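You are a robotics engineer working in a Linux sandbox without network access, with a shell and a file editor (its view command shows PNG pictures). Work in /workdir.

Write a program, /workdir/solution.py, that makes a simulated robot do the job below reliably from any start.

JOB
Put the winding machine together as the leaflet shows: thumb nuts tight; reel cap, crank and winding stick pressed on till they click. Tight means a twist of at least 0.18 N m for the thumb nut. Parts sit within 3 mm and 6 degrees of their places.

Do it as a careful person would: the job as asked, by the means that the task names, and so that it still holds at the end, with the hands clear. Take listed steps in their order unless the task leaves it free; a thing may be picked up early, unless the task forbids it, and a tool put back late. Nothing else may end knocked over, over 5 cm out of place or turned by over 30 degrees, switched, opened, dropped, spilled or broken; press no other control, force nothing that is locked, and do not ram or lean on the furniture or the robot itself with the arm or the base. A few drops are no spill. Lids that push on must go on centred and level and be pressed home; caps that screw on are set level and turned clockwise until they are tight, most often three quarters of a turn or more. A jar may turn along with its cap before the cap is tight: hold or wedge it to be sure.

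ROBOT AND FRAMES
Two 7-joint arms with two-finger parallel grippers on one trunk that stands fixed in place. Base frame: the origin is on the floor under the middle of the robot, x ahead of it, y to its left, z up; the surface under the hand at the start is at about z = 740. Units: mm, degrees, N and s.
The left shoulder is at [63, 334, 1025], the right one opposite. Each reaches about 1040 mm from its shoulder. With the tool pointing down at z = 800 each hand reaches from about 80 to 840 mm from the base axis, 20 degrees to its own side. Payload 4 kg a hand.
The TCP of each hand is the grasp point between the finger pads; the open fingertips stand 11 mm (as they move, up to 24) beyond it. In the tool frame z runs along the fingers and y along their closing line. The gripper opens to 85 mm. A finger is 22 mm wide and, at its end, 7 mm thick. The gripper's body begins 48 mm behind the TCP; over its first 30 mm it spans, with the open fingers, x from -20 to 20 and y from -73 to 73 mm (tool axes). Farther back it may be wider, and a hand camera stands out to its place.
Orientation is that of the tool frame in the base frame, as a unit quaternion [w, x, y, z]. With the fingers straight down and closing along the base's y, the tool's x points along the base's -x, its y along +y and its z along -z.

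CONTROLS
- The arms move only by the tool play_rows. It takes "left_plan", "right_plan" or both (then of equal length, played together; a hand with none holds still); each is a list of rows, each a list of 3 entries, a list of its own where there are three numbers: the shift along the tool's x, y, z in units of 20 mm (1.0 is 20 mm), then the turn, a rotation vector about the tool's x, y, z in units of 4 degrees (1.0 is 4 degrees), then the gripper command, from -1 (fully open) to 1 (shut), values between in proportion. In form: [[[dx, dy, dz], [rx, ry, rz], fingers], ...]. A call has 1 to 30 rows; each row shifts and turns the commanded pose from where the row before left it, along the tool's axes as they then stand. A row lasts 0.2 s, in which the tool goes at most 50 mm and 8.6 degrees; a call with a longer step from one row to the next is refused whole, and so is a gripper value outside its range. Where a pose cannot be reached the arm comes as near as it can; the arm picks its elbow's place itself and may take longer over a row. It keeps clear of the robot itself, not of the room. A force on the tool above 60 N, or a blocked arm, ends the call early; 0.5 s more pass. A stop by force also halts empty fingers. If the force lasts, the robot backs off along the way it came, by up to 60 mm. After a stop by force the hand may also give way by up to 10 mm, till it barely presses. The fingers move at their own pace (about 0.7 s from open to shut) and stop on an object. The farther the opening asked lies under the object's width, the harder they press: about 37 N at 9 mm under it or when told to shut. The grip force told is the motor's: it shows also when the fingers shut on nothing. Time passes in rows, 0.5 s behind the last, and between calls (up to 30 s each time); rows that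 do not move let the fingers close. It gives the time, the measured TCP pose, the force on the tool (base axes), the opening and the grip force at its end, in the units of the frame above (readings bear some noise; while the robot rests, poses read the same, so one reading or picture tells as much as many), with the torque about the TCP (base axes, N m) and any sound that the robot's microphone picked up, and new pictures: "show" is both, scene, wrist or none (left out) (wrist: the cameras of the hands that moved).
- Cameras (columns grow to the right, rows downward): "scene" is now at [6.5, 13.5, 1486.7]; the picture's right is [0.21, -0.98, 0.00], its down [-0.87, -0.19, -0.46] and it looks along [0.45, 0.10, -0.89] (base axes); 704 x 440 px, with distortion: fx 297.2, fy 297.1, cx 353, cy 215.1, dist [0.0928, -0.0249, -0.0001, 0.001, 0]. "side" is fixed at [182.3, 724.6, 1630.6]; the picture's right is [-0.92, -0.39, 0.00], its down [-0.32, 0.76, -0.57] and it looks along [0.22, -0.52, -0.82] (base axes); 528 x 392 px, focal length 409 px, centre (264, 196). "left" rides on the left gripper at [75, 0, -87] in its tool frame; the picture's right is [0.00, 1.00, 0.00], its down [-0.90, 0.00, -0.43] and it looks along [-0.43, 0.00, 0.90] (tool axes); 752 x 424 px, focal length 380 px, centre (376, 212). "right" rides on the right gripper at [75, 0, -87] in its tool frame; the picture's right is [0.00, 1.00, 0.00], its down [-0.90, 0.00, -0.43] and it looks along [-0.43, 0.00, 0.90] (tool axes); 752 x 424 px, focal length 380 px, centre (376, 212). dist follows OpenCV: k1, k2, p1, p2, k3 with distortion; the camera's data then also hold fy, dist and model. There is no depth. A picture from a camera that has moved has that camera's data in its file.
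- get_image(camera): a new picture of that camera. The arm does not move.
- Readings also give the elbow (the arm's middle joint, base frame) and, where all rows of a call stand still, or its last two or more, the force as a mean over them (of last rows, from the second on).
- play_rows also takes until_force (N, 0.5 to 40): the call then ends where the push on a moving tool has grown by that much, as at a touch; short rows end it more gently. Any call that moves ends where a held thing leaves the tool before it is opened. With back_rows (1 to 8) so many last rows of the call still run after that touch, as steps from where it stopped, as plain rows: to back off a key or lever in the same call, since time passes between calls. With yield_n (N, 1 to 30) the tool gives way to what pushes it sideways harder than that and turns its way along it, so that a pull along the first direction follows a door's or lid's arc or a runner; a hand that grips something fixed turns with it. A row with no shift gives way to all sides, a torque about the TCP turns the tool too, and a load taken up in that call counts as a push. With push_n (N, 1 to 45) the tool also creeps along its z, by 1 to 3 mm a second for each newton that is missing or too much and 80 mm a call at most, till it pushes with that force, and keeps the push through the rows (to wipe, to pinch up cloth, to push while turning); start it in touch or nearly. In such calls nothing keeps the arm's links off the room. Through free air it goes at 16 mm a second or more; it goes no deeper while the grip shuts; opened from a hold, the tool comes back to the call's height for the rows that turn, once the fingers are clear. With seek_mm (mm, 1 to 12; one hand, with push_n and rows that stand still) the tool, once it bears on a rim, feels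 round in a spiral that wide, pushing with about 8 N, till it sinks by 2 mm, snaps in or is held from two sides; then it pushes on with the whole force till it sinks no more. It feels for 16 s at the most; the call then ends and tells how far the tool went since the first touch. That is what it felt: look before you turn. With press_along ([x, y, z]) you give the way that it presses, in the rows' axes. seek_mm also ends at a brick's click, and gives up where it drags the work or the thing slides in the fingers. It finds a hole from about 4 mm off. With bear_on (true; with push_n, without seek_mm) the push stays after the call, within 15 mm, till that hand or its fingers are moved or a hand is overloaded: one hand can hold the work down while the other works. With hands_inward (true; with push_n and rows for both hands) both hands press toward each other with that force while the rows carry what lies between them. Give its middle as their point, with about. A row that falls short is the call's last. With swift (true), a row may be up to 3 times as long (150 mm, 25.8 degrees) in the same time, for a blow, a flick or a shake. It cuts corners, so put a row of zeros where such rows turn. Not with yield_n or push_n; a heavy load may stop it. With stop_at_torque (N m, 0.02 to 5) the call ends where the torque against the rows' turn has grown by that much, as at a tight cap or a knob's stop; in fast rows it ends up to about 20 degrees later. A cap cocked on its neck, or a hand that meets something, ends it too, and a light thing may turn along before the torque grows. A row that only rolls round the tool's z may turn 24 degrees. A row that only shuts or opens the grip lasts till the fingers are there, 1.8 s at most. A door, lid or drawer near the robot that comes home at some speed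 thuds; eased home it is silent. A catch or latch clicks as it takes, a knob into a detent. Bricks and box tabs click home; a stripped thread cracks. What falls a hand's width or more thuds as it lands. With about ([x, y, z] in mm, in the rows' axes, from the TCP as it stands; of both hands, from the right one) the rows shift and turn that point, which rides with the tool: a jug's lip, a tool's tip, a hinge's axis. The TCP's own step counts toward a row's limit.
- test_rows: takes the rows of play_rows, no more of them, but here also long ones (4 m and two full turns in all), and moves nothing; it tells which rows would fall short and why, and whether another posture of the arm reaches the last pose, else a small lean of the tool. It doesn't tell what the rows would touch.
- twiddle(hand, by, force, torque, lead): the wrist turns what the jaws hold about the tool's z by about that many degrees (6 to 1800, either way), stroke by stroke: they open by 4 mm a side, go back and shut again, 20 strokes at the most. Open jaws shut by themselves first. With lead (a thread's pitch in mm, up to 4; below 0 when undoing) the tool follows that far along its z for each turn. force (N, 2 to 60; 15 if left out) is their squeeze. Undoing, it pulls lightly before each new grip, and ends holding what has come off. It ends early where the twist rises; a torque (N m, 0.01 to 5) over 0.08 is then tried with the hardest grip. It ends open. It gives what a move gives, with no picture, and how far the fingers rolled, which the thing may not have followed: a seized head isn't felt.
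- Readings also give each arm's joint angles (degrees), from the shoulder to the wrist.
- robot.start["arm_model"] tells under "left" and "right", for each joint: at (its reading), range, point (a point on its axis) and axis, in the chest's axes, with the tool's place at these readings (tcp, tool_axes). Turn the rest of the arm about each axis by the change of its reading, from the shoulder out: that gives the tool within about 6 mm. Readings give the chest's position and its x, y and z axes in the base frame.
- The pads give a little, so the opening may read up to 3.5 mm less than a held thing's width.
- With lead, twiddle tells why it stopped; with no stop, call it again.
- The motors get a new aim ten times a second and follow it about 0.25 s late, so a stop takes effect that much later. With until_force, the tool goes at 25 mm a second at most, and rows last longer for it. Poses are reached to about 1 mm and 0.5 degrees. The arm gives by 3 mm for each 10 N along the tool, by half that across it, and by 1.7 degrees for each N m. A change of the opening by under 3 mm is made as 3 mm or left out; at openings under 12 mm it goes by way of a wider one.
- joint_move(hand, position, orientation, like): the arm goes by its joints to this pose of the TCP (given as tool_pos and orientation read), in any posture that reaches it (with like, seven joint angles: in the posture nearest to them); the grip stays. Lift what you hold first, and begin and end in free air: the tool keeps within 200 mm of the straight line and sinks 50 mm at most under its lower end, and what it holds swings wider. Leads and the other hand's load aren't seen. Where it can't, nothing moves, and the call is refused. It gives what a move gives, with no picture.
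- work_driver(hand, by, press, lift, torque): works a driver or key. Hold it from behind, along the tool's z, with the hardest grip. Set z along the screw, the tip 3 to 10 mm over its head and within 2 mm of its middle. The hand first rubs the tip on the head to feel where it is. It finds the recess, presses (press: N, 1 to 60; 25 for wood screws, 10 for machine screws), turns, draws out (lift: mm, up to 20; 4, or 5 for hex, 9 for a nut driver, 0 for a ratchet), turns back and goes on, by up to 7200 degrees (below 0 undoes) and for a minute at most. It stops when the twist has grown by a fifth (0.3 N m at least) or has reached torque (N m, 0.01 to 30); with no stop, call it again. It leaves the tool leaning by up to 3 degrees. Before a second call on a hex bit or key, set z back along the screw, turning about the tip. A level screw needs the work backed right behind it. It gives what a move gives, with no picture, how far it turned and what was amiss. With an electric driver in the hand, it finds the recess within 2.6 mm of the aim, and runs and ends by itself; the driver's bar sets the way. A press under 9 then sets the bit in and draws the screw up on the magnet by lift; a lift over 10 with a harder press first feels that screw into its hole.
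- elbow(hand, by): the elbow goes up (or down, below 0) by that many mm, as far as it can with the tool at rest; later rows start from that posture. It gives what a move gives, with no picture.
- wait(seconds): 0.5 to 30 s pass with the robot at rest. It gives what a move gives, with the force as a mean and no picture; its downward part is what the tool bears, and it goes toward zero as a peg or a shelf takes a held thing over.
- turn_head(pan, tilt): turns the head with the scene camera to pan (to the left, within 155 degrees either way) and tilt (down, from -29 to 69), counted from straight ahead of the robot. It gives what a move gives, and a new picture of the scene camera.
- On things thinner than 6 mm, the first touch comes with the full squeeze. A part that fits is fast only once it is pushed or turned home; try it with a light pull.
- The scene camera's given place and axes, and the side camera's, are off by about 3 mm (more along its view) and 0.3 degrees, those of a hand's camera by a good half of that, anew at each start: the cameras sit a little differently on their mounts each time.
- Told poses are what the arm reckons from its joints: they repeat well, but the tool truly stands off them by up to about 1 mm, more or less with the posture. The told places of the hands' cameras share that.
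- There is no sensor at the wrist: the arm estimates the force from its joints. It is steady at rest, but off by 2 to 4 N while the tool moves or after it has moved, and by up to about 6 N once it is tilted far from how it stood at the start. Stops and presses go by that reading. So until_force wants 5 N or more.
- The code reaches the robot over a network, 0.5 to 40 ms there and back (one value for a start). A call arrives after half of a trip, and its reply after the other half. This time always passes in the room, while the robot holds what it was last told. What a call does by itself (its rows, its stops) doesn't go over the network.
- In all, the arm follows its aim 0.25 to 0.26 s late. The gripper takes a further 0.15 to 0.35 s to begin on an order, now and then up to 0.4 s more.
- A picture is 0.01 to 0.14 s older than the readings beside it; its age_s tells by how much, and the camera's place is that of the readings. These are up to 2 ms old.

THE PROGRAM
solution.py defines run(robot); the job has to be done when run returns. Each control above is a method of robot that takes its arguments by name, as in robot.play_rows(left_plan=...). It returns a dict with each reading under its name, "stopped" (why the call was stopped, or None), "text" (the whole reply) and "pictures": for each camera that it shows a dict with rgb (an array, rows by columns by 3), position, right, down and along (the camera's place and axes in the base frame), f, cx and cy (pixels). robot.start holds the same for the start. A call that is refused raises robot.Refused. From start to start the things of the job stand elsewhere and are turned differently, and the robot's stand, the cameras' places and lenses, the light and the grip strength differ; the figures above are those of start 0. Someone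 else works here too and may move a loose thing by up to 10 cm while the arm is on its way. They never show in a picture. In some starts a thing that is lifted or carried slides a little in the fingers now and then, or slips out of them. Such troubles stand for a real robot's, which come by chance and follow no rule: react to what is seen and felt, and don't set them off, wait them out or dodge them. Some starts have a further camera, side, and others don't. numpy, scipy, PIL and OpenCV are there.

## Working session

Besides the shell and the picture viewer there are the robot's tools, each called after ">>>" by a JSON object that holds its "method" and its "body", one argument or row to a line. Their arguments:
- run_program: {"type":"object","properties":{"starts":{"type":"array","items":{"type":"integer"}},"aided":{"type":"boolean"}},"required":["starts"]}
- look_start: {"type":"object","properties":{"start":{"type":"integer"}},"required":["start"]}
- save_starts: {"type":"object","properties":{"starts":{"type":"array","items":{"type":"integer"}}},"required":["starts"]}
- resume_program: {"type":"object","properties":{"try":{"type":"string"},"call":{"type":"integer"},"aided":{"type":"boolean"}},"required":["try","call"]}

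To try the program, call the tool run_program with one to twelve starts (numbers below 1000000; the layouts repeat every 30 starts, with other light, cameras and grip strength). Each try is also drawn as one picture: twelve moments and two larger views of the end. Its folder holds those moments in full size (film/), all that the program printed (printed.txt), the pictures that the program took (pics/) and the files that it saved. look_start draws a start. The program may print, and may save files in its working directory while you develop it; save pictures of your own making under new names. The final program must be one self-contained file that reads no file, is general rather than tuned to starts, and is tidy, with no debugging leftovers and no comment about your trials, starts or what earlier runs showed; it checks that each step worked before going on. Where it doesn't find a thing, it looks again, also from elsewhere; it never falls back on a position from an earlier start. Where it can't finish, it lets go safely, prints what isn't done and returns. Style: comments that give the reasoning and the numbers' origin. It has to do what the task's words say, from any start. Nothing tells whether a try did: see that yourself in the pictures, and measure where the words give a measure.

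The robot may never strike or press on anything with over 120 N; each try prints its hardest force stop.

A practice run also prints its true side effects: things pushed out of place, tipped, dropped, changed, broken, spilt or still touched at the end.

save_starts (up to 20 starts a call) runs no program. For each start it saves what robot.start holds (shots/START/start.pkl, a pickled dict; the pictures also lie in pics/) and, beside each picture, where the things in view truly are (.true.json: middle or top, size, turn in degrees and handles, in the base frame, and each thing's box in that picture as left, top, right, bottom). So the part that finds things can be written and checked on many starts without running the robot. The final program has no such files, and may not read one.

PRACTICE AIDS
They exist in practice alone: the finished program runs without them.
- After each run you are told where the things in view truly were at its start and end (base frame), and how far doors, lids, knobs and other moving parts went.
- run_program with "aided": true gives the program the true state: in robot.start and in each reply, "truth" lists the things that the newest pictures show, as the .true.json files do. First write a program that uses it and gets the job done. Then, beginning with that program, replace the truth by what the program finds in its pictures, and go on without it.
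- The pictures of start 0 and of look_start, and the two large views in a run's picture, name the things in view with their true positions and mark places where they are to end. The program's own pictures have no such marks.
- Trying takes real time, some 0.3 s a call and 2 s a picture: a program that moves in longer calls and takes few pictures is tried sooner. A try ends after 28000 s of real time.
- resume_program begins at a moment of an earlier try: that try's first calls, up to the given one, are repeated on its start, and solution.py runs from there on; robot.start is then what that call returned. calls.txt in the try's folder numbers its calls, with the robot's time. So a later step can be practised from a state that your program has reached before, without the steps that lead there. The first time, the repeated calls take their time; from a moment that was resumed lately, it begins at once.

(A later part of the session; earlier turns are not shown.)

```bash
cd /workdir; cat src/a_head.py src/b_shapes.py src/c_parts.py src/d_view.py
```

```text
"""Put the winding machine together as its leaflet shows."""
import math
from collections import Counter, namedtuple
from functools import cached_property, lru_cache

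import cv2
import numpy as np
from scipy.spatial import ConvexHull
from scipy.spatial.transform import Rotation

# ---------------------------------------------------------------- geometry

UP = np.array([0.0, 0.0, 1.0])


def unit(v):
    return v / np.linalg.norm(v, axis=-1, keepdims=True)


def turn(axis, degrees):
    return Rotation.from_rotvec(unit(np.asarray(axis, float)) * math.radians(degrees)).as_matrix()


def rotvec(matrix):
    return Rotation.from_matrix(matrix).as_rotvec()


def angle_between(a, b):
    return math.degrees(math.acos(np.clip(unit(a) @ unit(b), -1, 1)))


def heading(v):
    return math.degrees(math.atan2(v[1], v[0]))


def wrap(degrees):
    return (degrees + 180) % 360 - 180


class Pose:
    """A rigid placement: the columns of R are its axes, t is its origin."""

    def __init__(self, t=(0, 0, 0), R=np.eye(3)):
        self.t, self.R = np.array(t, float), np.array(R, float)

    def __matmul__(self, other):
        return Pose(self(other.t), self.R @ other.R)

    def __call__(self, points):
        return np.asarray(points, float) @ self.R.T + self.t

    def local(self, points):
        return (np.asarray(points, float) - self.t) @ self.R

    def inverse(self):
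        return Pose(-self.t @ self.R, self.R.T)

    def shifted(self, by):
        return Pose(self.t + by, self.R)

    def twisted(self, twist, pivot):
        """Shifted by twist[:3] and turned by the rotation vector twist[3:] about pivot."""
        R = Rotation.from_rotvec(twist[3:]).as_matrix()
        return Pose(pivot + R @ (self.t - pivot) + twist[:3], R @ self.R)


def level(x, y, z, yaw=0.0):
    return Pose((x, y, z), turn(UP, yaw))


# ---------------------------------------------------------------- shapes

def ring(radius, z, centre=(0, 0), spacing=2.0):
    """Points round a level circle, their tangents and their outward directions."""
    n = max(12, 4 * round(math.pi * radius / spacing / 2))
    a = (np.arange(n) + 0.5) * 2 * math.pi / n
    out = np.column_stack([np.cos(a), np.sin(a), np.zeros(n)])
    return out * radius + [centre[0], centre[1], z], np.cross(UP, out), out


def segment(a, b, spacing=2.0):
    """Points along a line and their tangents."""
    a, b = np.array(a, float), np.array(b, float)
    n = max(1, round(np.linalg.norm(b - a) / spacing))
    return a + np.outer((np.arange(n) + 0.5) / n, b - a), np.tile(unit(b - a), (n, 1))


class Lathe:
    """A turned solid. The profile lists (radius, height, colour of the band
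    that begins there) from the bottom up; a level band is a face."""

    def __init__(self, profile, centre=(0, 0), rims=None):
        self.profile, self.centre = profile, np.array([centre[0], centre[1], 0.0])
        self.r = np.array([p[0] for p in profile], float)
        self.z = np.array([p[1] for p in profile], float)
        self.rims = range(len(profile)) if rims is None else rims
        self.lo = self.centre + [-self.r.max(), -self.r.max(), self.z.min()]
        self.hi = self.centre + [self.r.max(), self.r.max(), self.z.max()]

    def contains(self, points, margin=0.0):
        p = points - self.centre
        radius = np.interp(p[..., 2], self.z + 1e-6 * np.arange(len(self.z)), self.r)
        return ((p[..., 2] > self.z[0] - margin) & (p[..., 2] < self.z[-1] + margin)
                & (p[..., 0] ** 2 + p[..., 1] ** 2 < np.maximum(radius + margin, 0) ** 2))

    def vertices(self):
        return np.vstack([ring(r, z, self.centre, 1.0)[0] for r, z in zip(self.r, self.z)])

    def creases(self, spacing):
        return [ring(self.r[i], self.z[i], self.centre, spacing)[:2] for i in self.rims if self.r[i] > 0]

    def flanks(self, eye, spacing):
        """The lines along which the view from eye grazes each band."""
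        e, lines = eye - self.centre, []
        for r0, z0, r1, z1 in zip(self.r, self.z, self.r[1:], self.z[1:]):
            if z1 - z0 < 2:
                continue
            cosine = (r0 + (r1 - r0) / (z1 - z0) * (e[2] - z0)) / max(math.hypot(e[0], e[1]), 1e-6)
            for side in (-1, 1) if abs(cosine) < 1 else ():
                a = math.atan2(e[1], e[0]) + side * math.acos(cosine)
                out = np.array([math.cos(a), math.sin(a), 0])
                lines.append(segment(self.centre + r0 * out + z0 * UP, self.centre + r1 * out + z1 * UP, spacing))
        return lines

    def skin(self, spacing):
        """Surface points, their normals and their colour, band by band."""
        for (r0, z0, colour), (r1, z1, _) in zip(self.profile, self.profile[1:]):
            length = math.hypot(r1 - r0, z1 - z0)
            n = max(1, round(length / spacing))
            for s in (np.arange(n) + 0.5) / n:
                points, _, out = ring(r0 + s * (r1 - r0), z0 + s * (z1 - z0), self.centre, spacing)
                yield points, (out * (z1 - z0) - UP * (r1 - r0)) / length, colour


class Box:
    """A box whose edges are rounded with the radius given."""

    def __init__(self, lo, hi, colour=None, rounding=0.0):
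        self.lo, self.hi = np.array(lo, float), np.array(hi, float)
        self.colour, self.rounding = colour, rounding

    def contains(self, points, margin=0.0):
        beyond = np.maximum(self.lo - points, points - self.hi) + self.rounding
        outside = np.sqrt((np.maximum(beyond, 0) ** 2).sum(-1))
        return outside + np.minimum(beyond.max(-1), 0) < self.rounding + margin

    def vertices(self):
        return np.stack(np.meshgrid(*zip(self.lo, self.hi)), -1).reshape(-1, 3)

    def corners(self, spacing):
        """The twelve lines round which the edges are rounded, each with its way out."""
        lo, hi = self.lo + self.rounding, self.hi - self.rounding
        for along in np.eye(3):
            for i, j in ((-1, -1), (-1, 1), (1, -1), (1, 1)):
                out = i * np.roll(along, 1) + j * np.roll(along, 2)
                yield (*segment(np.where(out > 0, hi, lo), np.where(out + along > 0, hi, lo), spacing), out)

    def creases(self, spacing):
        return [] if self.rounding else [line[:2] for line in self.corners(spacing)]

    def flanks(self, eye, spacing):
        lines = []
        for points, tangents, out in self.corners(spacing) if self.rounding else ():
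            normal = unit(np.cross(tangents[0], eye - points[0]))
            normal *= np.sign(normal @ out)
            if (normal * out > -1e-9).all():
                lines.append((points + self.rounding * normal, tangents))
        return lines

    def skin(self, spacing):
        counts = np.maximum(1, np.round((self.hi - self.lo) / spacing)).astype(int)
        ticks = [lo + (np.arange(n) + 0.5) / n * (hi - lo) for lo, hi, n in zip(self.lo, self.hi, counts)]
        for k in range(3):
            for sign, bound in ((-1, self.lo), (1, self.hi)):
                axes = [[bound[k]] if i == k else ticks[i] for i in range(3)]
                points = np.stack(np.meshgrid(*axes), -1).reshape(-1, 3)
                yield points, np.tile(sign * np.eye(3)[k], (len(points), 1)), self.colour


class Model:
    """Solids, plus marks: lines on their faces, such as the mouths of holes."""

    def __init__(self, solids, marks=(), spacing=2.0, crease_weight=0.4):
        self.solids, self.spacing, self.crease_weight = solids, spacing, crease_weight
        self.lo = np.min([s.lo for s in solids], 0)
        self.hi = np.max([s.hi for s in solids], 0)
        self.middle, self.radius = (self.lo + self.hi) / 2, np.linalg.norm(self.hi - self.lo) / 2
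        self.marks = [mark[:2] for mark in marks]
        self.creases = [line for s in solids for line in s.creases(spacing)]
        bands = [band for s in solids for band in s.skin(2 * spacing)]
        self.skin = np.vstack([b[0] for b in bands])
        self.normals = np.vstack([b[1] for b in bands])
        self.colours = np.concatenate([[b[2] or ''] * len(b[0]) for b in bands])

    def contains(self, points, margin=0.0):
        inside = np.zeros(points.shape[:-1], bool)
        near = ((points > self.lo - margin) & (points < self.hi + margin)).all(-1)
        if near.any():
            close = points[near]
            inside[near] = np.any([s.contains(close, margin) for s in self.solids], 0)
        return inside

    def hides(self, points, eye, margin=-0.25):
        """Which points are behind this model for the eye (all in the model's frame)."""
        rays = unit(eye - points)
        with np.errstate(divide='ignore', invalid='ignore'):
            a, b = (self.lo - margin - points) / rays, (self.hi + margin - points) / rays
        enter = np.maximum(np.fmin(a, b).max(1), 0)
        leave = np.minimum(np.fmax(a, b).min(1), np.linalg.norm(eye - points, axis=1) - 25)
        hidden, hit = np.zeros(len(points), bool), leave > enter
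        if hit.any():
            steps = enter[hit, None] + np.outer(leave[hit] - enter[hit], np.linspace(0.01, 1, 32) ** 1.5)
            hidden[hit] = self.contains(points[hit, None] + steps[..., None] * rays[hit, None], margin).any(1)
        return hidden

    def facing(self, eye):
        """Indices of the coloured skin points that the eye sees fairly squarely."""
        shown = np.flatnonzero(((unit(eye - self.skin) * self.normals).sum(1) > 0.35) & (self.colours != ''))
        return shown[~self.hides(self.skin[shown], eye)]

    def edges(self, eye):
        """Visible edge points, tangents and weights. Outlines and marks count
        fully; a crease between two faces of one colour may hardly show."""
        flanks = [line for s in self.solids for line in s.flanks(eye, self.spacing)]
        lines = self.creases + flanks + self.marks
        points, tangents = (np.vstack([line[k] for line in lines]) for k in (0, 1))
        crease = np.arange(len(points)) < sum(len(line[0]) for line in self.creases)
        inward = self.contains(points + unit(points - eye), -0.02)
        weights = np.where(crease & inward, self.crease_weight, 1.0)
        keep = ~self.hides(points, eye) & (weights > 0)
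        return points[keep], tangents[keep], weights[keep]


# ---------------------------------------------------------------- the kit
# Sizes in mm, measured from hand-camera pictures of the kit. A part's frame
# has its origin in the middle of its underside, on its bore, and z up.

TABLE = 740.0
PLATE_THICKNESS, TRAY_FLOOR = 10.0, 5.0

# Pins of the base plate: place in the plate's frame (x along it to the right,
# y away from the label, z = 0 on its top), radius and height.
PINS = {'spindle': (-3.5, 30, 3, 20), 'idler': (28, 30, 3, 20), 'drive': (75.5, 30, 3, 20),
        'left stud': (-50, 30, 4, 41), 'right stud': (122, 30, 4, 41), 'tension': (-35, -38, 4, 45),
        'roller': (30, -42, 3, 29), 'reel': (-105, -25, 4, 39)}


def plate_model():
    solids = [Box((-140, -65, -PLATE_THICKNESS), (140, 65, 0), 'green', rounding=2)]
    label = [(57, -52, 0.2), (127, -52, 0.2), (127, -40, 0.2), (57, -40, 0.2)]
    marks = [segment(label[i - 1], label[i]) for i in range(4)]
    for name, (x, y, radius, height) in PINS.items():
        solids.append(Lathe([(radius, 0, None), (radius, height - 2, None), (radius - 1.6, height - 0.4, None)],
                            (x, y), rims=(1, 2)))
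        if name in ('spindle', 'idler', 'drive'):       # the wheels run on brass washers
            solids.append(Lathe([(8, 0, None), (8, 3, None)], (x, y), rims=()))
            marks.append(ring(8, 3, (x, y)))
    return Model(solids, marks, crease_weight=0)


def wheel_model(radius, colour, shaft):
    face = radius - 2.5                                 # the rest is the rubber tyre
    solids = [Lathe([(3.5, 0, colour), (face, 0, 'black'), (radius, 0.6, 'black'), (radius, 13.4, 'black'),
                     (face, 14, colour), (6 if shaft else 4, 14, None)], rims=(2, 3))]
    marks = [ring(face, 14), ring(face, 0), ring(3.6, 0)]
    if shaft:
        solids.append(Lathe([(6, 14, 'steel'), (6, 46, None), (5, 47, 'steel'), (0, 47, None)]))
    else:
        marks.append(ring(3.6, 14))
    return Model(solids, marks)


def bored(profile, bore, rims=None, spacing=1.5):
    """A turned part with a bore right through."""
    height = profile[-1][1]
    return Model([Lathe(profile, rims=rims)], [ring(bore, 0, spacing=spacing), ring(bore, height, spacing=spacing)],
                 spacing)


PLATE = plate_model()
MODELS = {
    'spindle wheel': wheel_model(12, 'blue', True),
    'idler wheel': wheel_model(19, 'white', False),
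    'drive wheel': wheel_model(28, 'red', True),
    'sleeve': bored([(5, 0, 'black'), (9, 0, 'black'), (9, 20, 'black'), (5, 20, None)], 4.8, (1, 2)),
    'bridge bar': Model([Box((-100, -14, 0), (100, 14, 8), 'steel')],
                        [ring(r, z, (x, 0)) for x, r in ((-86, 5), (-39.5, 7), (39.5, 7), (86, 5)) for z in (0, 8)]),
    'thumb nut': bored([(5, 0, 'brass'), (8.5, 0, 'brass'), (8.5, 5, 'brass'), (12.7, 5, 'brass'), (12.7, 13.3, 'brass'),
                        (12, 14, 'brass'), (5, 14, None)], 4.6, (1, 3, 4)),
    'disc': bored([(5, 0, 'steel'), (8, 0, 'steel'), (8, 2, 'steel'), (13, 2, 'steel'), (13, 7, 'steel'), (5.5, 8, None)],
                  5, (1, 3, 4)),
    'spring': bored([(5, 0, None), (6.5, 0, 'steel'), (6.5, 16, 'steel'), (5, 16, None)], 5, (1, 2), 1.2),
    'roller': bored([(4, 0, 'white'), (10, 0, 'white'), (10, 3, 'white'), (8.5, 7, 'white'), (8.5, 17, 'white'),
                     (10, 21, 'white'), (10, 24, 'white'), (4, 24, None)], 3.7, (1, 2, 5, 6)),
    'reel': bored([(5, 0, 'wood'), (25, 0, 'wood'), (25, 3, 'wood'), (23.5, 3, 'pink'), (23.5, 23, 'wood'),
                   (25, 23, 'wood'), (25, 26, 'wood'), (5, 26, None)], 4.5, (1, 2, 5, 6), 2.0),
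    'cap': Model([Lathe([(4.5, 0, 'yellow'), (9, 0, 'yellow'), (9, 13, 'yellow'), (6, 16, 'yellow'), (0, 16, None)],
                        rims=(1, 2, 3))], [ring(4.2, 0)], 1.5),
    'stick': Model([Lathe([(6, 0, 'wood'), (14, 0, 'wood'), (14, 12, 'wood'), (8.5, 60.5, 'wood'), (6, 64.5, 'wood'),
                           (0, 64.5, None)], rims=(1, 3, 4))], [ring(6.3, 0)], crease_weight=0),
    # The crank's x points from the hub to the knob.
    'crank': Model([Lathe([(6, 0, 'steel'), (9.5, 0, 'steel'), (9.5, 13.5, 'steel'), (0, 13.5, None)], rims=(1, 2)),
                    Box((8, -5.7, 6), (42, 5.7, 12.2), 'steel'),
                    Lathe([(4.5, 12.2, 'black'), (7, 16.5, 'black'), (7, 34, 'black'), (4.5, 36, 'black'), (0, 36, None)],
                          (36, 0), rims=(1, 2, 3))], [ring(6.3, 0)], 1.5),
    'block': Model([Box((-6, -15, 0), (6, 15, 6), 'wood')]),    # the crank's rest in its tray
}


def outline(half_x, half_y, z, spacing):
    corners = [(-half_x, -half_y, z), (half_x, -half_y, z), (half_x, half_y, z), (-half_x, half_y, z)]
    return [segment(corners[i - 1], corners[i], spacing) for i in range(4)]


# A tray's frame lies in the middle of its floor. It is found by its felt.
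FELT = Model([Box((-121, -136, -2), (121, 136, 0))], outline(121, 136, 0.2, 6.0), 300.0, crease_weight=0)
RIM = Model([Box((x, -145, -5), (x + 5, 145, 7)) for x in (-130, 125)]
            + [Box((-130, y, -5), (130, y + 5, 7)) for y in (-145, 140)])
TRESTLE = Model([Box((-5, -25, 0), (5, 25, 12))])       # two carry the bridge bar, 40 mm from its middle
# The leaflet stands 60 mm or more behind the plate and leans back by about
# 25 degrees. These steps, in the plate's frame, lie in front of it.
LEAFLET = Model([Box((-280, 120 + z / 3, -10), (280, 400, z + 30)) for z in range(0, 330, 30)], spacing=200.0)
TOUCHED = Model([Box((-11, -4, 0), (11, 4, 2))])        # whatever a fingertip has come down on

# ---------------------------------------------------------------- pictures

class View:
    """One picture with its camera. blockers are (model, pose) pairs that may
    hide things in it."""

    def __init__(self, picture, mount_error=Pose(), grey=(4.3, 0, 0), blockers=()):
        axes = np.column_stack([picture['right'], picture['down'], picture['along']])
        self.told = Pose(picture['position'], Rotation.from_matrix(axes).as_matrix())
        self.camera = self.told @ mount_error
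        self.focal = np.array([picture['f'], picture.get('fy', picture['f'])])
        self.centre = np.array([picture['cx'], picture['cy']]) - 0.5
        self.dist = picture.get('dist')
        self.rgb = np.asarray(picture['rgb'], np.float32)
        self.grey = np.array(grey, np.float32)
        self.blockers, self.mask = list(blockers), None
        self.size = np.array(self.rgb.shape[1::-1])
        # Brightness and two colour differences: shadows hardly show in the latter.
        mix = np.array([[0.33, 0.34, 0.33], [0.8, -0.8, 0], [0.4, 0.4, -0.8]], np.float32)
        self.tones = cv2.GaussianBlur(self.rgb @ mix.T, (0, 0), 0.7)

    def pixels(self, local):
        """Pixels of points given in the camera's frame."""
        xy = local[..., :2] / np.maximum(local[..., 2:], 1)
        if self.dist is not None:
            k1, k2, p1, p2, k3 = self.dist
            x, y = xy[..., 0], xy[..., 1]
            r2 = np.minimum(x * x + y * y, 2.5)
            gain = 1 + r2 * (k1 + r2 * (k2 + r2 * k3))
            xy = np.stack([x * gain + 2 * p1 * x * y + p2 * (r2 + 2 * x * x),
                           y * gain + p1 * (r2 + 2 * y * y) + 2 * p2 * x * y], -1)
        return xy * self.focal + self.centre

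    def project(self, points):
        return self.pixels(self.camera.local(points))

    def sees(self, points, border=4):
        uv = self.project(points)
        seen = ((uv > border) & (uv < self.size - 1 - border)).all(-1)
        for model, pose in self.blockers:
            if seen.any():
                seen[seen] = ~model.hides(pose.local(points[seen]), pose.local(self.camera.t), 0.3)
        return seen

    def open_area(self):
        """1 for the pixels that show the room, 0 for the border and the hand."""
        if self.mask is None:
            self.mask = np.pad(np.ones(self.size[::-1] - 4, np.float32), 2)
            for model, pose in self.blockers[:1]:
                for solid in model.solids:
                    local = self.camera.local(pose(solid.vertices()))
                    if local[:, 2].max() > 40:
                        local[:, 2] = np.maximum(local[:, 2], 10)
                        cv2.fillConvexPoly(self.mask, cv2.convexHull(self.pixels(local).astype(np.int32)), 0)
        return self.mask

    def normals(self, points, tangents):
        """Unit normals, in the picture, of edges given in space."""
        along = unit(self.project(points + 0.1 * tangents) - self.project(points) + 1e-12)
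        return np.column_stack([-along[:, 1], along[:, 0]])

    def edges(self, model, pose):
        points, tangents, weights = model.edges(pose.local(self.camera.t))
        points, tangents = pose(points), tangents @ pose.R.T
        seen = self.sees(points)
        return points[seen], tangents[seen], weights[seen]

    def find_edges(self, points, tangents, reach):
        """Looks across each expected edge, about reach pixels either way. Gives
        the normals, the offsets of the likeliest edges and their clearness (0..1)."""
        uv, normal = self.project(points), self.normals(points, tangents)
        along = np.column_stack([normal[:, 1], -normal[:, 0]])
        offsets = np.arange(-math.ceil(reach) - 2, math.ceil(reach) + 2.1, 0.5)
        across = uv[:, None] + offsets[None, :, None] * normal[:, None]
        profile = np.mean([sample(self.tones, across + s * along[:, None]) for s in (-1.2, 0, 1.2)], 0)
        # Slope per pixel, relative to the brightness there.
        slope = np.linalg.norm(profile[:, 2:] - profile[:, :-2], axis=-1)
        slope /= profile[..., 0].mean(1, keepdims=True) + 15
        before, middle, after = slope[:, :-2], slope[:, 1:-1], slope[:, 2:]
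        clear = np.where((middle >= before) & (middle > after), middle ** 2 / (middle ** 2 + 0.04 ** 2), 0)
        places = offsets[2:-2] + 0.25 * (after - before) / np.maximum(2 * middle - before - after, 1e-6)
        nearness = np.exp(-0.5 * (offsets[2:-2] / (0.6 * reach)) ** 2)
        rows, best = np.arange(len(points)), np.argmax(clear * np.sqrt(middle) * nearness, 1)
        return normal, np.clip(places[rows, best], -reach - 2, reach + 2), clear[rows, best]

    def jacobian(self, points, normal, pivot):
        """Pixels moved along the normal per mm and per radian about pivot."""
        uv = self.project(points)
        gradient = np.column_stack([((self.project(points + 0.01 * e) - uv) * normal).sum(1) / 0.01
                                    for e in np.eye(3)])
        return np.hstack([gradient, np.cross(points - pivot, gradient)])


def sample(image, uv):
    uv = np.asarray(uv, np.float32)
    return cv2.remap(image, uv[..., 0], uv[..., 1], cv2.INTER_LINEAR, borderMode=cv2.BORDER_REPLICATE)


def freedom(x=0.0, y=0.0, z=0.0, about_x=0.0, about_y=0.0, about_z=0.0, axes=np.eye(3)):
    """How far (mm, degrees) a pose is expected to be off along and about the axes."""
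    spread = np.array([x, y, z, *np.radians([about_x, about_y, about_z])])
    return np.kron(np.eye(2), axes) * spread


def robust_solve(A, b, weights, scale, so_far):
    """Least squares that shrugs off outliers; the unknowns are in units of
    their expected spread, which pulls so_far + step toward zero."""
    step = np.zeros(A.shape[1])
    for width in (3 * scale, 2 * scale, scale, scale):
        w = weights / (1 + ((b - A @ step) / width) ** 2) ** 2
        step = np.linalg.solve((A.T * w) @ A + np.eye(len(step)), (A.T * w) @ b - so_far)
    return step


def fit(model, pose, views, free, reaches=(4, 3, 2, 1.5, 1.5)):
    """Moves the pose within free till the model's edges lie on the pictures'."""
    start, pivot, total = pose, pose(model.middle), np.zeros(free.shape[1])
    for reach in reaches:
        rows = []
        for view in views:
            points, tangents, weights = view.edges(model, pose)
            if len(points):
                normal, offset, clear = view.find_edges(points, tangents, reach)
                rows.append((view.jacobian(points, normal, pose(model.middle)) @ free, offset, weights * clear))
        if not rows:
            break
        A, b, w = (np.concatenate(column) for column in zip(*rows))
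        total += robust_solve(A, b, w, 0.7 * reach, total)
        pose = start.twisted(free @ total, pivot)
    return pose


def edge_support(model, pose, views):
    """The share of the model's visible edges that the pictures show within
    about a pixel, and how many edge points were in view."""
    found = expected = 0.0
    for view in views:
        points, tangents, weights = view.edges(model, pose)
        if len(points):
            _, offset, clear = view.find_edges(points, tangents, 1.5)
            found += (weights * clear * np.exp(-0.5 * (offset / 1.0) ** 2)).sum()
            expected += weights.sum()
    return found / max(expected, 1), expected
```

```bash
cd /workdir; cat src/e_find.py src/f_things.py
```

```text
# ---------------------------------------------------------------- finding things

def greenness(rgb):
    r, g, b = np.moveaxis(rgb + 5, -1, 0)
    return np.minimum((g - r) / (g + r) + (g - b) / (g + b), 0.25)


def greyness(rgb):
    """High on the trays' felt, low on wood."""
    r, _, b = np.moveaxis(rgb + 5, -1, 0)
    return np.minimum((b - r) / (b + r), 0.1)


def find_patch(view, colour, size, around, reach, yaws):
    """The level rectangle of that size within reach of a point that stands out
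    most from its border in the colour measure. Gives its pose and contrast."""
    cell, border = 3.0, 4                               # mm, cells
    inner = np.round(np.array(size) / cell / 2).astype(int) * 2 + 1
    outer = inner + 2 * border
    ticks = np.arange(-reach - max(size) / 2 - 20, reach + max(size) / 2 + 21, cell)
    grid = np.stack([*np.meshgrid(ticks, ticks), np.zeros((len(ticks),) * 2)], -1)
    measure, best = colour(cv2.GaussianBlur(view.rgb, (0, 0), 0.8)), (None, -np.inf)
    for yaw in yaws:
        frame = level(*around, yaw)
        top_view = sample(measure, view.project(frame(grid)))
        inside, whole = (cv2.boxFilter(top_view, -1, tuple(map(int, k)), normalize=False) for k in (inner, outer))
        contrast = inside / inner.prod() - (whole - inside) / (outer.prod() - inner.prod())
        contrast[np.abs(grid).max(-1) > reach] = -np.inf
        at = np.unravel_index(contrast.argmax(), contrast.shape)
        if contrast[at] > best[1]:
            best = (Pose(frame(grid[at]), frame.R), contrast[at])
    return best


# The kit's colours against the trays' felt, which serves as a grey card: mean
# and spread of log brightness, log red/green and log green/blue.
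COLOURS = {'black': ((-1.0, 0.04, 0.02), (0.55, 0.13, 0.13)), 'steel': ((0.4, 0.04, 0.05), (0.8, 0.08, 0.08)),
           'white': ((0.75, 0.05, 0.1), (0.35, 0.07, 0.08)), 'wood': ((0.25, 0.29, 0.36), (0.65, 0.08, 0.1)),
           'pink': ((0.0, 0.53, -0.12), (0.6, 0.18, 0.16)), 'brass': ((0.0, 0.27, 0.84), (0.6, 0.07, 0.2)),
           'yellow': ((0.1, 0.2, 1.1), (0.55, 0.06, 0.22)), 'red': ((0.0, 0.84, 0.09), (0.5, 0.2, 0.09)),
           'blue': ((-0.4, -0.3, -0.36), (0.6, 0.18, 0.16))}


def log_colour(rgb):
    logs = np.log(rgb + 4)
    return np.stack([logs.mean(-1), logs[..., 0] - logs[..., 1], logs[..., 1] - logs[..., 2]], -1)


def likeness(colours, name):
    mean, spread = np.array(COLOURS[name], np.float32)
    return 1 / (1 + (((colours - mean) / spread) ** 2).sum(-1) / 4) ** 2


def colour_support(model, pose, views):
    """How well the pictures show the model's colours where it should be (0..1)."""
    matches = []
    for view in views:
        shown = model.facing(pose.local(view.camera.t))
        shown = shown[view.sees(pose(model.skin[shown]))]
        if len(shown):
            colours = log_colour(sample(view.rgb, view.project(pose(model.skin[shown]))[None])[0]) - view.grey
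            matches += [likeness(colours[model.colours[shown] == name], name) for name in set(model.colours[shown])]
    return float(np.concatenate(matches).mean()) if matches else 0.0


class Plan:
    """A model resting in one stance, as cameras above it see it: its roughly
    level edges and its coloured skin. yaws are the headings worth trying."""

    def __init__(self, model, stance, yaws):
        self.stance, self.yaws = stance, yaws
        eyes = stance.local(stance(model.middle) + [(x, y, 1000) for x in (-300, 300) for y in (-300, 300)])
        points, tangents, weights = (np.concatenate(column) for column in zip(*map(model.edges, eyes)))
        tangents = tangents @ stance.R.T
        keep = np.random.default_rng(0).permutation(np.flatnonzero((np.abs(tangents[:, 2]) < 0.7) & (weights == 1)))
        self.edges, self.headings = stance(points[keep]), np.degrees(np.arctan2(tangents[keep, 1], tangents[keep, 0]))
        shown = model.facing(eyes.mean(0))
        self.skin, self.colours = stance(model.skin[shown]), model.colours[shown]


class Sweep:
    """Pictures of an area, laid onto level planes at several heights over its
    floor. What truly lies at a plane's height falls on the same spot in all
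    the pictures, so a shape's plan can be tried everywhere at once."""

    CELL, LAYER, DIRECTIONS = 1.5, 4.0, 12      # mm, mm, per half turn

    def __init__(self, views, lo, hi, floor):
        self.views, self.lo = views, np.array(lo[:2], float)
        self.layers, self.maps = {}, {}
        counts = np.ceil((np.array(hi[:2]) - self.lo) / self.CELL).astype(int)
        ticks = [start + (np.arange(2 * n) - 0.5) * self.CELL / 2 for start, n in zip(self.lo, counts)]
        plan = np.stack(np.meshgrid(*ticks), -1)
        self.ground = np.concatenate([plan, floor(plan)[..., None]], -1)
        self.shape = tuple(counts[::-1])
        self.places = self.ground[::2, ::2] + [self.CELL / 4, self.CELL / 4, 0]

    def coarse(self, image):
        return cv2.resize(image, self.shape[::-1], interpolation=cv2.INTER_AREA)

    def layer(self, k):
        """The mean edge field (clearness, turned by twice the angle of the
        slope) and the mean colour in plane k."""
        if k not in self.layers:
            total, weight = np.zeros((*self.shape, 5), np.float32), np.zeros(self.shape, np.float32)
            for view in self.views:
                uv = view.project(self.ground + k * self.LAYER * UP).astype(np.float32)
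                tones = sample(view.tones, uv)
                gx, gy = (cv2.Sobel(tones, -1, i, 1 - i) / (4 * (tones[..., :1] + 15)) for i in (1, 0))
                xx, xy, yy = (np.einsum('ijk,ijk->ij', a, b) for a, b in ((gx, gx), (gx, gy), (gy, gy)))
                field = self.coarse(np.stack([xx - yy, 2 * xy], -1) / (xx + yy + 0.09 ** 2)[..., None])
                colour = log_colour(self.coarse(sample(view.rgb, uv))) - view.grey
                seen = self.coarse(sample(view.open_area(), uv)) > 0.99
                total += np.concatenate([field, colour], -1) * seen[..., None]
                weight += seen
            self.layers[k] = total / np.maximum(weight, 1)[..., None]
        return self.layers[k]

    def match(self, k, feature):
        """Where plane k shows a feature: an edge direction or a colour's name."""
        if (k, feature) not in self.maps:
            layer = self.layer(k)
            if feature in COLOURS:
                self.maps[k, feature] = likeness(layer[..., 2:], feature)
            else:
                twice = 2 * math.pi * feature / self.DIRECTIONS
                self.maps[k, feature] = -math.cos(twice) * layer[..., 0] - math.sin(twice) * layer[..., 1]
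        return self.maps[k, feature]

    def gather(self, points, features, most):
        """For each cell, the mean match of the features at the points' offsets from it."""
        total, (rows, columns) = np.zeros(self.shape, np.float32), self.shape
        chosen = np.linspace(0, len(points) - 1, min(most, len(points))).astype(int)
        for i, (dx, dy, k) in zip(chosen, np.round(points[chosen] / [self.CELL, self.CELL, self.LAYER]).astype(int)):
            if abs(dx) < columns and abs(dy) < rows:
                total[max(-dy, 0):rows - max(dy, 0), max(-dx, 0):columns - max(dx, 0)] += self.match(
                    k, features[i])[max(dy, 0):rows + min(dy, 0), max(dx, 0):columns + min(dx, 0)]
        return total / len(chosen)

    def edge_score(self, plan, yaw, most=100):
        directions = np.round((plan.headings + yaw) / 180 * self.DIRECTIONS).astype(int) % self.DIRECTIONS
        return self.gather(plan.edges @ turn(UP, yaw).T, directions, most)

    def colour_score(self, plan, yaw):
        return self.gather(plan.skin @ turn(UP, yaw).T, plan.colours, 30)

    def covered(self, things):
        """The cells on which these things stand."""
        return np.any([thing.model.contains(thing.pose.local(self.places + height * UP), 1.5)
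                       for thing in things for height in (4, 16)], 0)

    def peaks(self, plan, allowed, count):
        """The likeliest poses of a shape."""
        best, yaws = np.zeros(self.shape, np.float32), np.zeros(self.shape)
        for yaw in plan.yaws:
            score = self.edge_score(plan, yaw) * (self.colour_score(plan, yaw) + 0.2) * allowed
            yaws[score > best], best = yaw, np.maximum(best, score)
        for _ in range(count):
            cell = np.unravel_index(best.argmax(), self.shape)
            if best[cell] > 0.03:
                yield level(*self.places[cell], yaws[cell]) @ plan.stance
            best[np.linalg.norm(self.places - self.places[cell], axis=-1) < 9] = 0


def locate(model, guess, views, reach=25, turns=4):
    """Searches round a rough, level pose for a large thing, then fits it."""
    corners = guess(model.skin)
    sweep = Sweep(views, corners.min(0) - reach, corners.max(0) + reach,
                  lambda plan: np.full(plan.shape[:-1], guess.t[2]))
    near = np.linalg.norm(sweep.places - guess.t, axis=-1) < reach
    plan, found = Plan(model, Pose(), heading(guess.R[:, 0]) + np.arange(-turns, turns + 1)), []
    for yaw in plan.yaws:
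        score = np.where(near, sweep.edge_score(plan, yaw, 300), -1)
        found.append((score.max(), level(*sweep.places[np.unravel_index(score.argmax(), score.shape)], yaw)))
    rough = max(found, key=lambda f: f[0])[1]
    ray = unit(rough.t - views[0].camera.t)     # a camera is off most along its view
    fitted = [fit(model, rough.shifted(d * ray), views, freedom(3, 3, 3, 0, 0, 1), (5, 3, 2, 1.5)) for d in (-6, 0, 6)]
    return max(fitted, key=lambda pose: edge_support(model, pose, views)[0])


def calibrate(views, plate):
    """Finds how a hand camera sits on its mount, and the plate's pose, from
    pictures of the plate taken with the hand turned different ways."""
    on_table = freedom(10, 10, 0, 0, 0, 2)
    on_mount = freedom(1.5, 1.5, 3, 0.2, 0.2, 0.2)      # as stated for these cameras
    of_arm = freedom(0.25, 0.25, 0.25, 0.04, 0.04, 0.04)    # the arm's own error from pose to pose
    seen = [locate(PLATE, plate, [view]) for view in views]
    unknowns, placed = np.zeros(12 + 6 * len(views)), plate
    for reach in (3, 4, 2, 1.5, 1.5):
        rows = []
        for k, (view, near) in enumerate(zip(views, seen)):
            points, tangents, weights = view.edges(PLATE, near)
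            normal, offset, clear = view.find_edges(points, tangents, reach)
            offset += ((view.project(points) - view.project(placed(near.local(points)))) * normal).sum(1)
            A = np.zeros((len(points), len(unknowns)))
            A[:, :6] = view.jacobian(points, normal, placed.t) @ on_table
            A[:, 6:12] = -view.jacobian(points, normal, view.camera.t) @ np.kron(np.eye(2), view.camera.R) @ on_mount
            A[:, 12 + 6 * k:18 + 6 * k] = -view.jacobian(points, normal, view.tool.t) @ of_arm
            rows.append((A, offset, weights * clear))
        A, b, w = (np.concatenate(column) for column in zip(*rows))
        unknowns += robust_solve(A, b, w, 4 if reach == 3 else 0.7 * reach, unknowns)
        placed = plate.twisted(on_table @ unknowns[:6], plate.t)
        mount_error = Pose().twisted(on_mount @ unknowns[6:12], np.zeros(3))
        for k, view in enumerate(views):
            view.camera = (view.told @ mount_error).twisted(of_arm @ unknowns[12 + 6 * k:18 + 6 * k], view.tool.t)
        seen = [placed] * len(views)
    return mount_error, placed, min(edge_support(PLATE, placed, [view])[0] for view in views)



# ---------------------------------------------------------------- loose parts

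KIT = Counter({'spindle wheel': 1, 'idler wheel': 1, 'drive wheel': 1, 'sleeve': 2, 'bridge bar': 1, 'thumb nut': 3,
               'disc': 2, 'spring': 1, 'roller': 1, 'reel': 1, 'stick': 1, 'crank': 1, 'cap': 1, 'block': 1})
REVERSIBLE = {'sleeve', 'spring', 'roller', 'reel', 'idler wheel', 'bridge bar', 'block'}   # alike at both ends
ROUND = set(KIT) - {'bridge bar', 'crank', 'block'}


def resting(model, R, lift=0.0):
    """The pose in which the model, turned by R, rests on z = lift with its middle over the origin."""
    lowest = min((solid.vertices() @ R[2]).min() for solid in model.solids)
    return Pose(-(R @ model.middle) * [1, 1, 0] + (lift - lowest) * UP, R)


@lru_cache(None)
def ways_to_rest(kind):
    """The plans of a part, one for each way in which it can rest."""
    model = MODELS[kind]

    def all_round(R, span, step, lift=0.0):
        return Plan(model, resting(model, R, lift), np.arange(0, span, step))

    if kind == 'block':
        return [all_round(np.eye(3), 180, 10)]
    if kind == 'bridge bar':
        return [all_round(np.eye(3), 180, 2, lift) for lift in (TRESTLE.hi[2], 0)]
    if kind == 'crank':     # lying, its thin knob sinks by 4 degrees
        return [all_round(R, 360, 10) for R in [np.eye(3)] + [turn((0, 1, 0), 4) @ turn((1, 0, 0), a) for a in (90, -90)]]
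    # A turned part rests on a side of its profile's hull that lies under its middle.
    profile = np.vstack([np.column_stack([sign * solid.r, solid.z]) for solid in model.solids for sign in (1, -1)])
    hull = profile[ConvexHull(profile).vertices]
    plans = [all_round(np.eye(3), 1, 1)]
    if kind in ('thumb nut', 'disc', 'cap'):
        plans.append(all_round(turn((0, 1, 0), 180), 1, 1))
    for a, b in zip(hull, np.roll(hull, -1, 0)):
        along = ([0, model.skin[:, 2].mean()] - a) @ (b - a) / ((b - a) @ (b - a))
        if b[1] - a[1] > 4 and 0 < along < 1:
            R = turn((0, 1, 0), 90 + math.degrees(math.atan2(a[0] - b[0], b[1] - a[1])))
            plans.append(all_round(R, 180 if kind in REVERSIBLE else 360, 15))
    return plans


class Thing:
    def __init__(self, kind, pose, model=None):
        self.kind, self.pose, self.model = kind, pose, model or MODELS[kind]
        self.score = self.evidence = 0.0

    @property
    def middle(self):
        return self.pose(self.model.middle)

    @property
    def tilt(self):
        return angle_between(self.pose.R[:, 2], UP)

    @property
    def standing(self):
        return self.tilt < 20 or (self.kind in REVERSIBLE and self.tilt > 160)

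    def overlaps(self, other):
        """Whether the two cannot both be there: they share room, or this one is all but hidden under the other."""
        if np.linalg.norm(self.middle - other.middle) > self.model.radius + other.model.radius:
            return False
        core, other_core = (a.pose(a.model.skin - 2.5 * a.model.normals) for a in (self, other))
        return (other.model.contains(other.pose.local(core)).mean() > 0.05
                or self.model.contains(self.pose.local(other_core)).mean() > 0.05
                or other.model.hides(other.pose.local(core), other.pose.local(self.middle + 1000 * UP)).mean() > 0.6)

    def measure(self, views, shift=2.0, reaches=(4, 3, 2, 1.5), askew=False):
        """Fits the pose to the pictures and scores the match."""
        if askew or self.kind == 'crank' or 8 < self.tilt < 172:
            free = freedom(shift, shift, 1, 4, 4, 5)
        else:
            free = freedom(shift, shift, 0.7, 0, 0, 0 if self.kind in ROUND else 3)
        self.pose = fit(self.model, self.pose, views, free, reaches)
        return self.judge(views)

    def judge(self, views):
        """Edges and colours must both match, and in more than one picture: wood
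        grain and shadows can mimic a part from a single side. A large shape
        that matches is better evidence than a small one, which may be a piece
        of another."""
        shown = sum(view.sees(self.pose(self.model.skin[::5])).mean() for view in views)
        self.score = (edge_support(self.model, self.pose, views)[0] * min(1.0, shown / 1.5)
                      * colour_support(self.model, self.pose, views) ** 0.3)
        self.evidence = (self.score - 0.3) * len(self.model.skin) ** 0.25
        return self

    def polish(self, views, rounds=20):
        """A part that leans on something rests in none of the expected ways,
        and its fit sticks at a near miss. So fit again from poses round about."""
        for jolt in np.random.default_rng(0).normal(size=(rounds, 6)):
            trial = Thing(self.kind, self.pose.twisted(freedom(2, 2, 1.5, 7, 7, 7) @ jolt, self.middle))
            if trial.measure(views, askew=True).score > self.score + 0.01:
                self.pose, self.score, self.evidence = trial.pose, trial.score, trial.evidence
        return self


def recognise(sweeps, wanted, known):
    """The parts that the sweeps show, at most as many of each kind as wanted.
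    Kinds not found clearly at first are sought more widely among the rest."""
    found, chosen = [], []
    for breadth in (1, 8):
        sure = [thing for thing in chosen if thing.score > 0.55]
        for kind, count in (wanted - Counter(thing.kind for thing in sure)).items():
            tried = []
            for sweep in sweeps:
                allowed = ~sweep.covered(known + sure)
                tried += [(Thing(kind, pose).measure(sweep.views), sweep.views)
                          for plan in ways_to_rest(kind) for pose in sweep.peaks(plan, allowed, count + breadth)]
            tried = sorted((pair for pair in tried if not any(pair[0].overlaps(other) for other in known + sure)),
                           key=lambda pair: -pair[0].score)
            for thing, views in tried[:3] if breadth > 1 or kind == 'crank' else ():
                if thing.score > 0.2 and (thing.score < 0.5 or thing.tilt > 20):
                    thing.polish(views)
            found += [thing for thing, _ in tried]
        chosen = []
        for thing in sorted(found, key=lambda thing: -thing.evidence):
            if (thing.score > 0.42 and sum(other.kind == thing.kind for other in chosen) < wanted[thing.kind]
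                    and not any(thing.overlaps(other) for other in chosen)):
                chosen.append(thing)
    recognise.found = found
    return chosen
```

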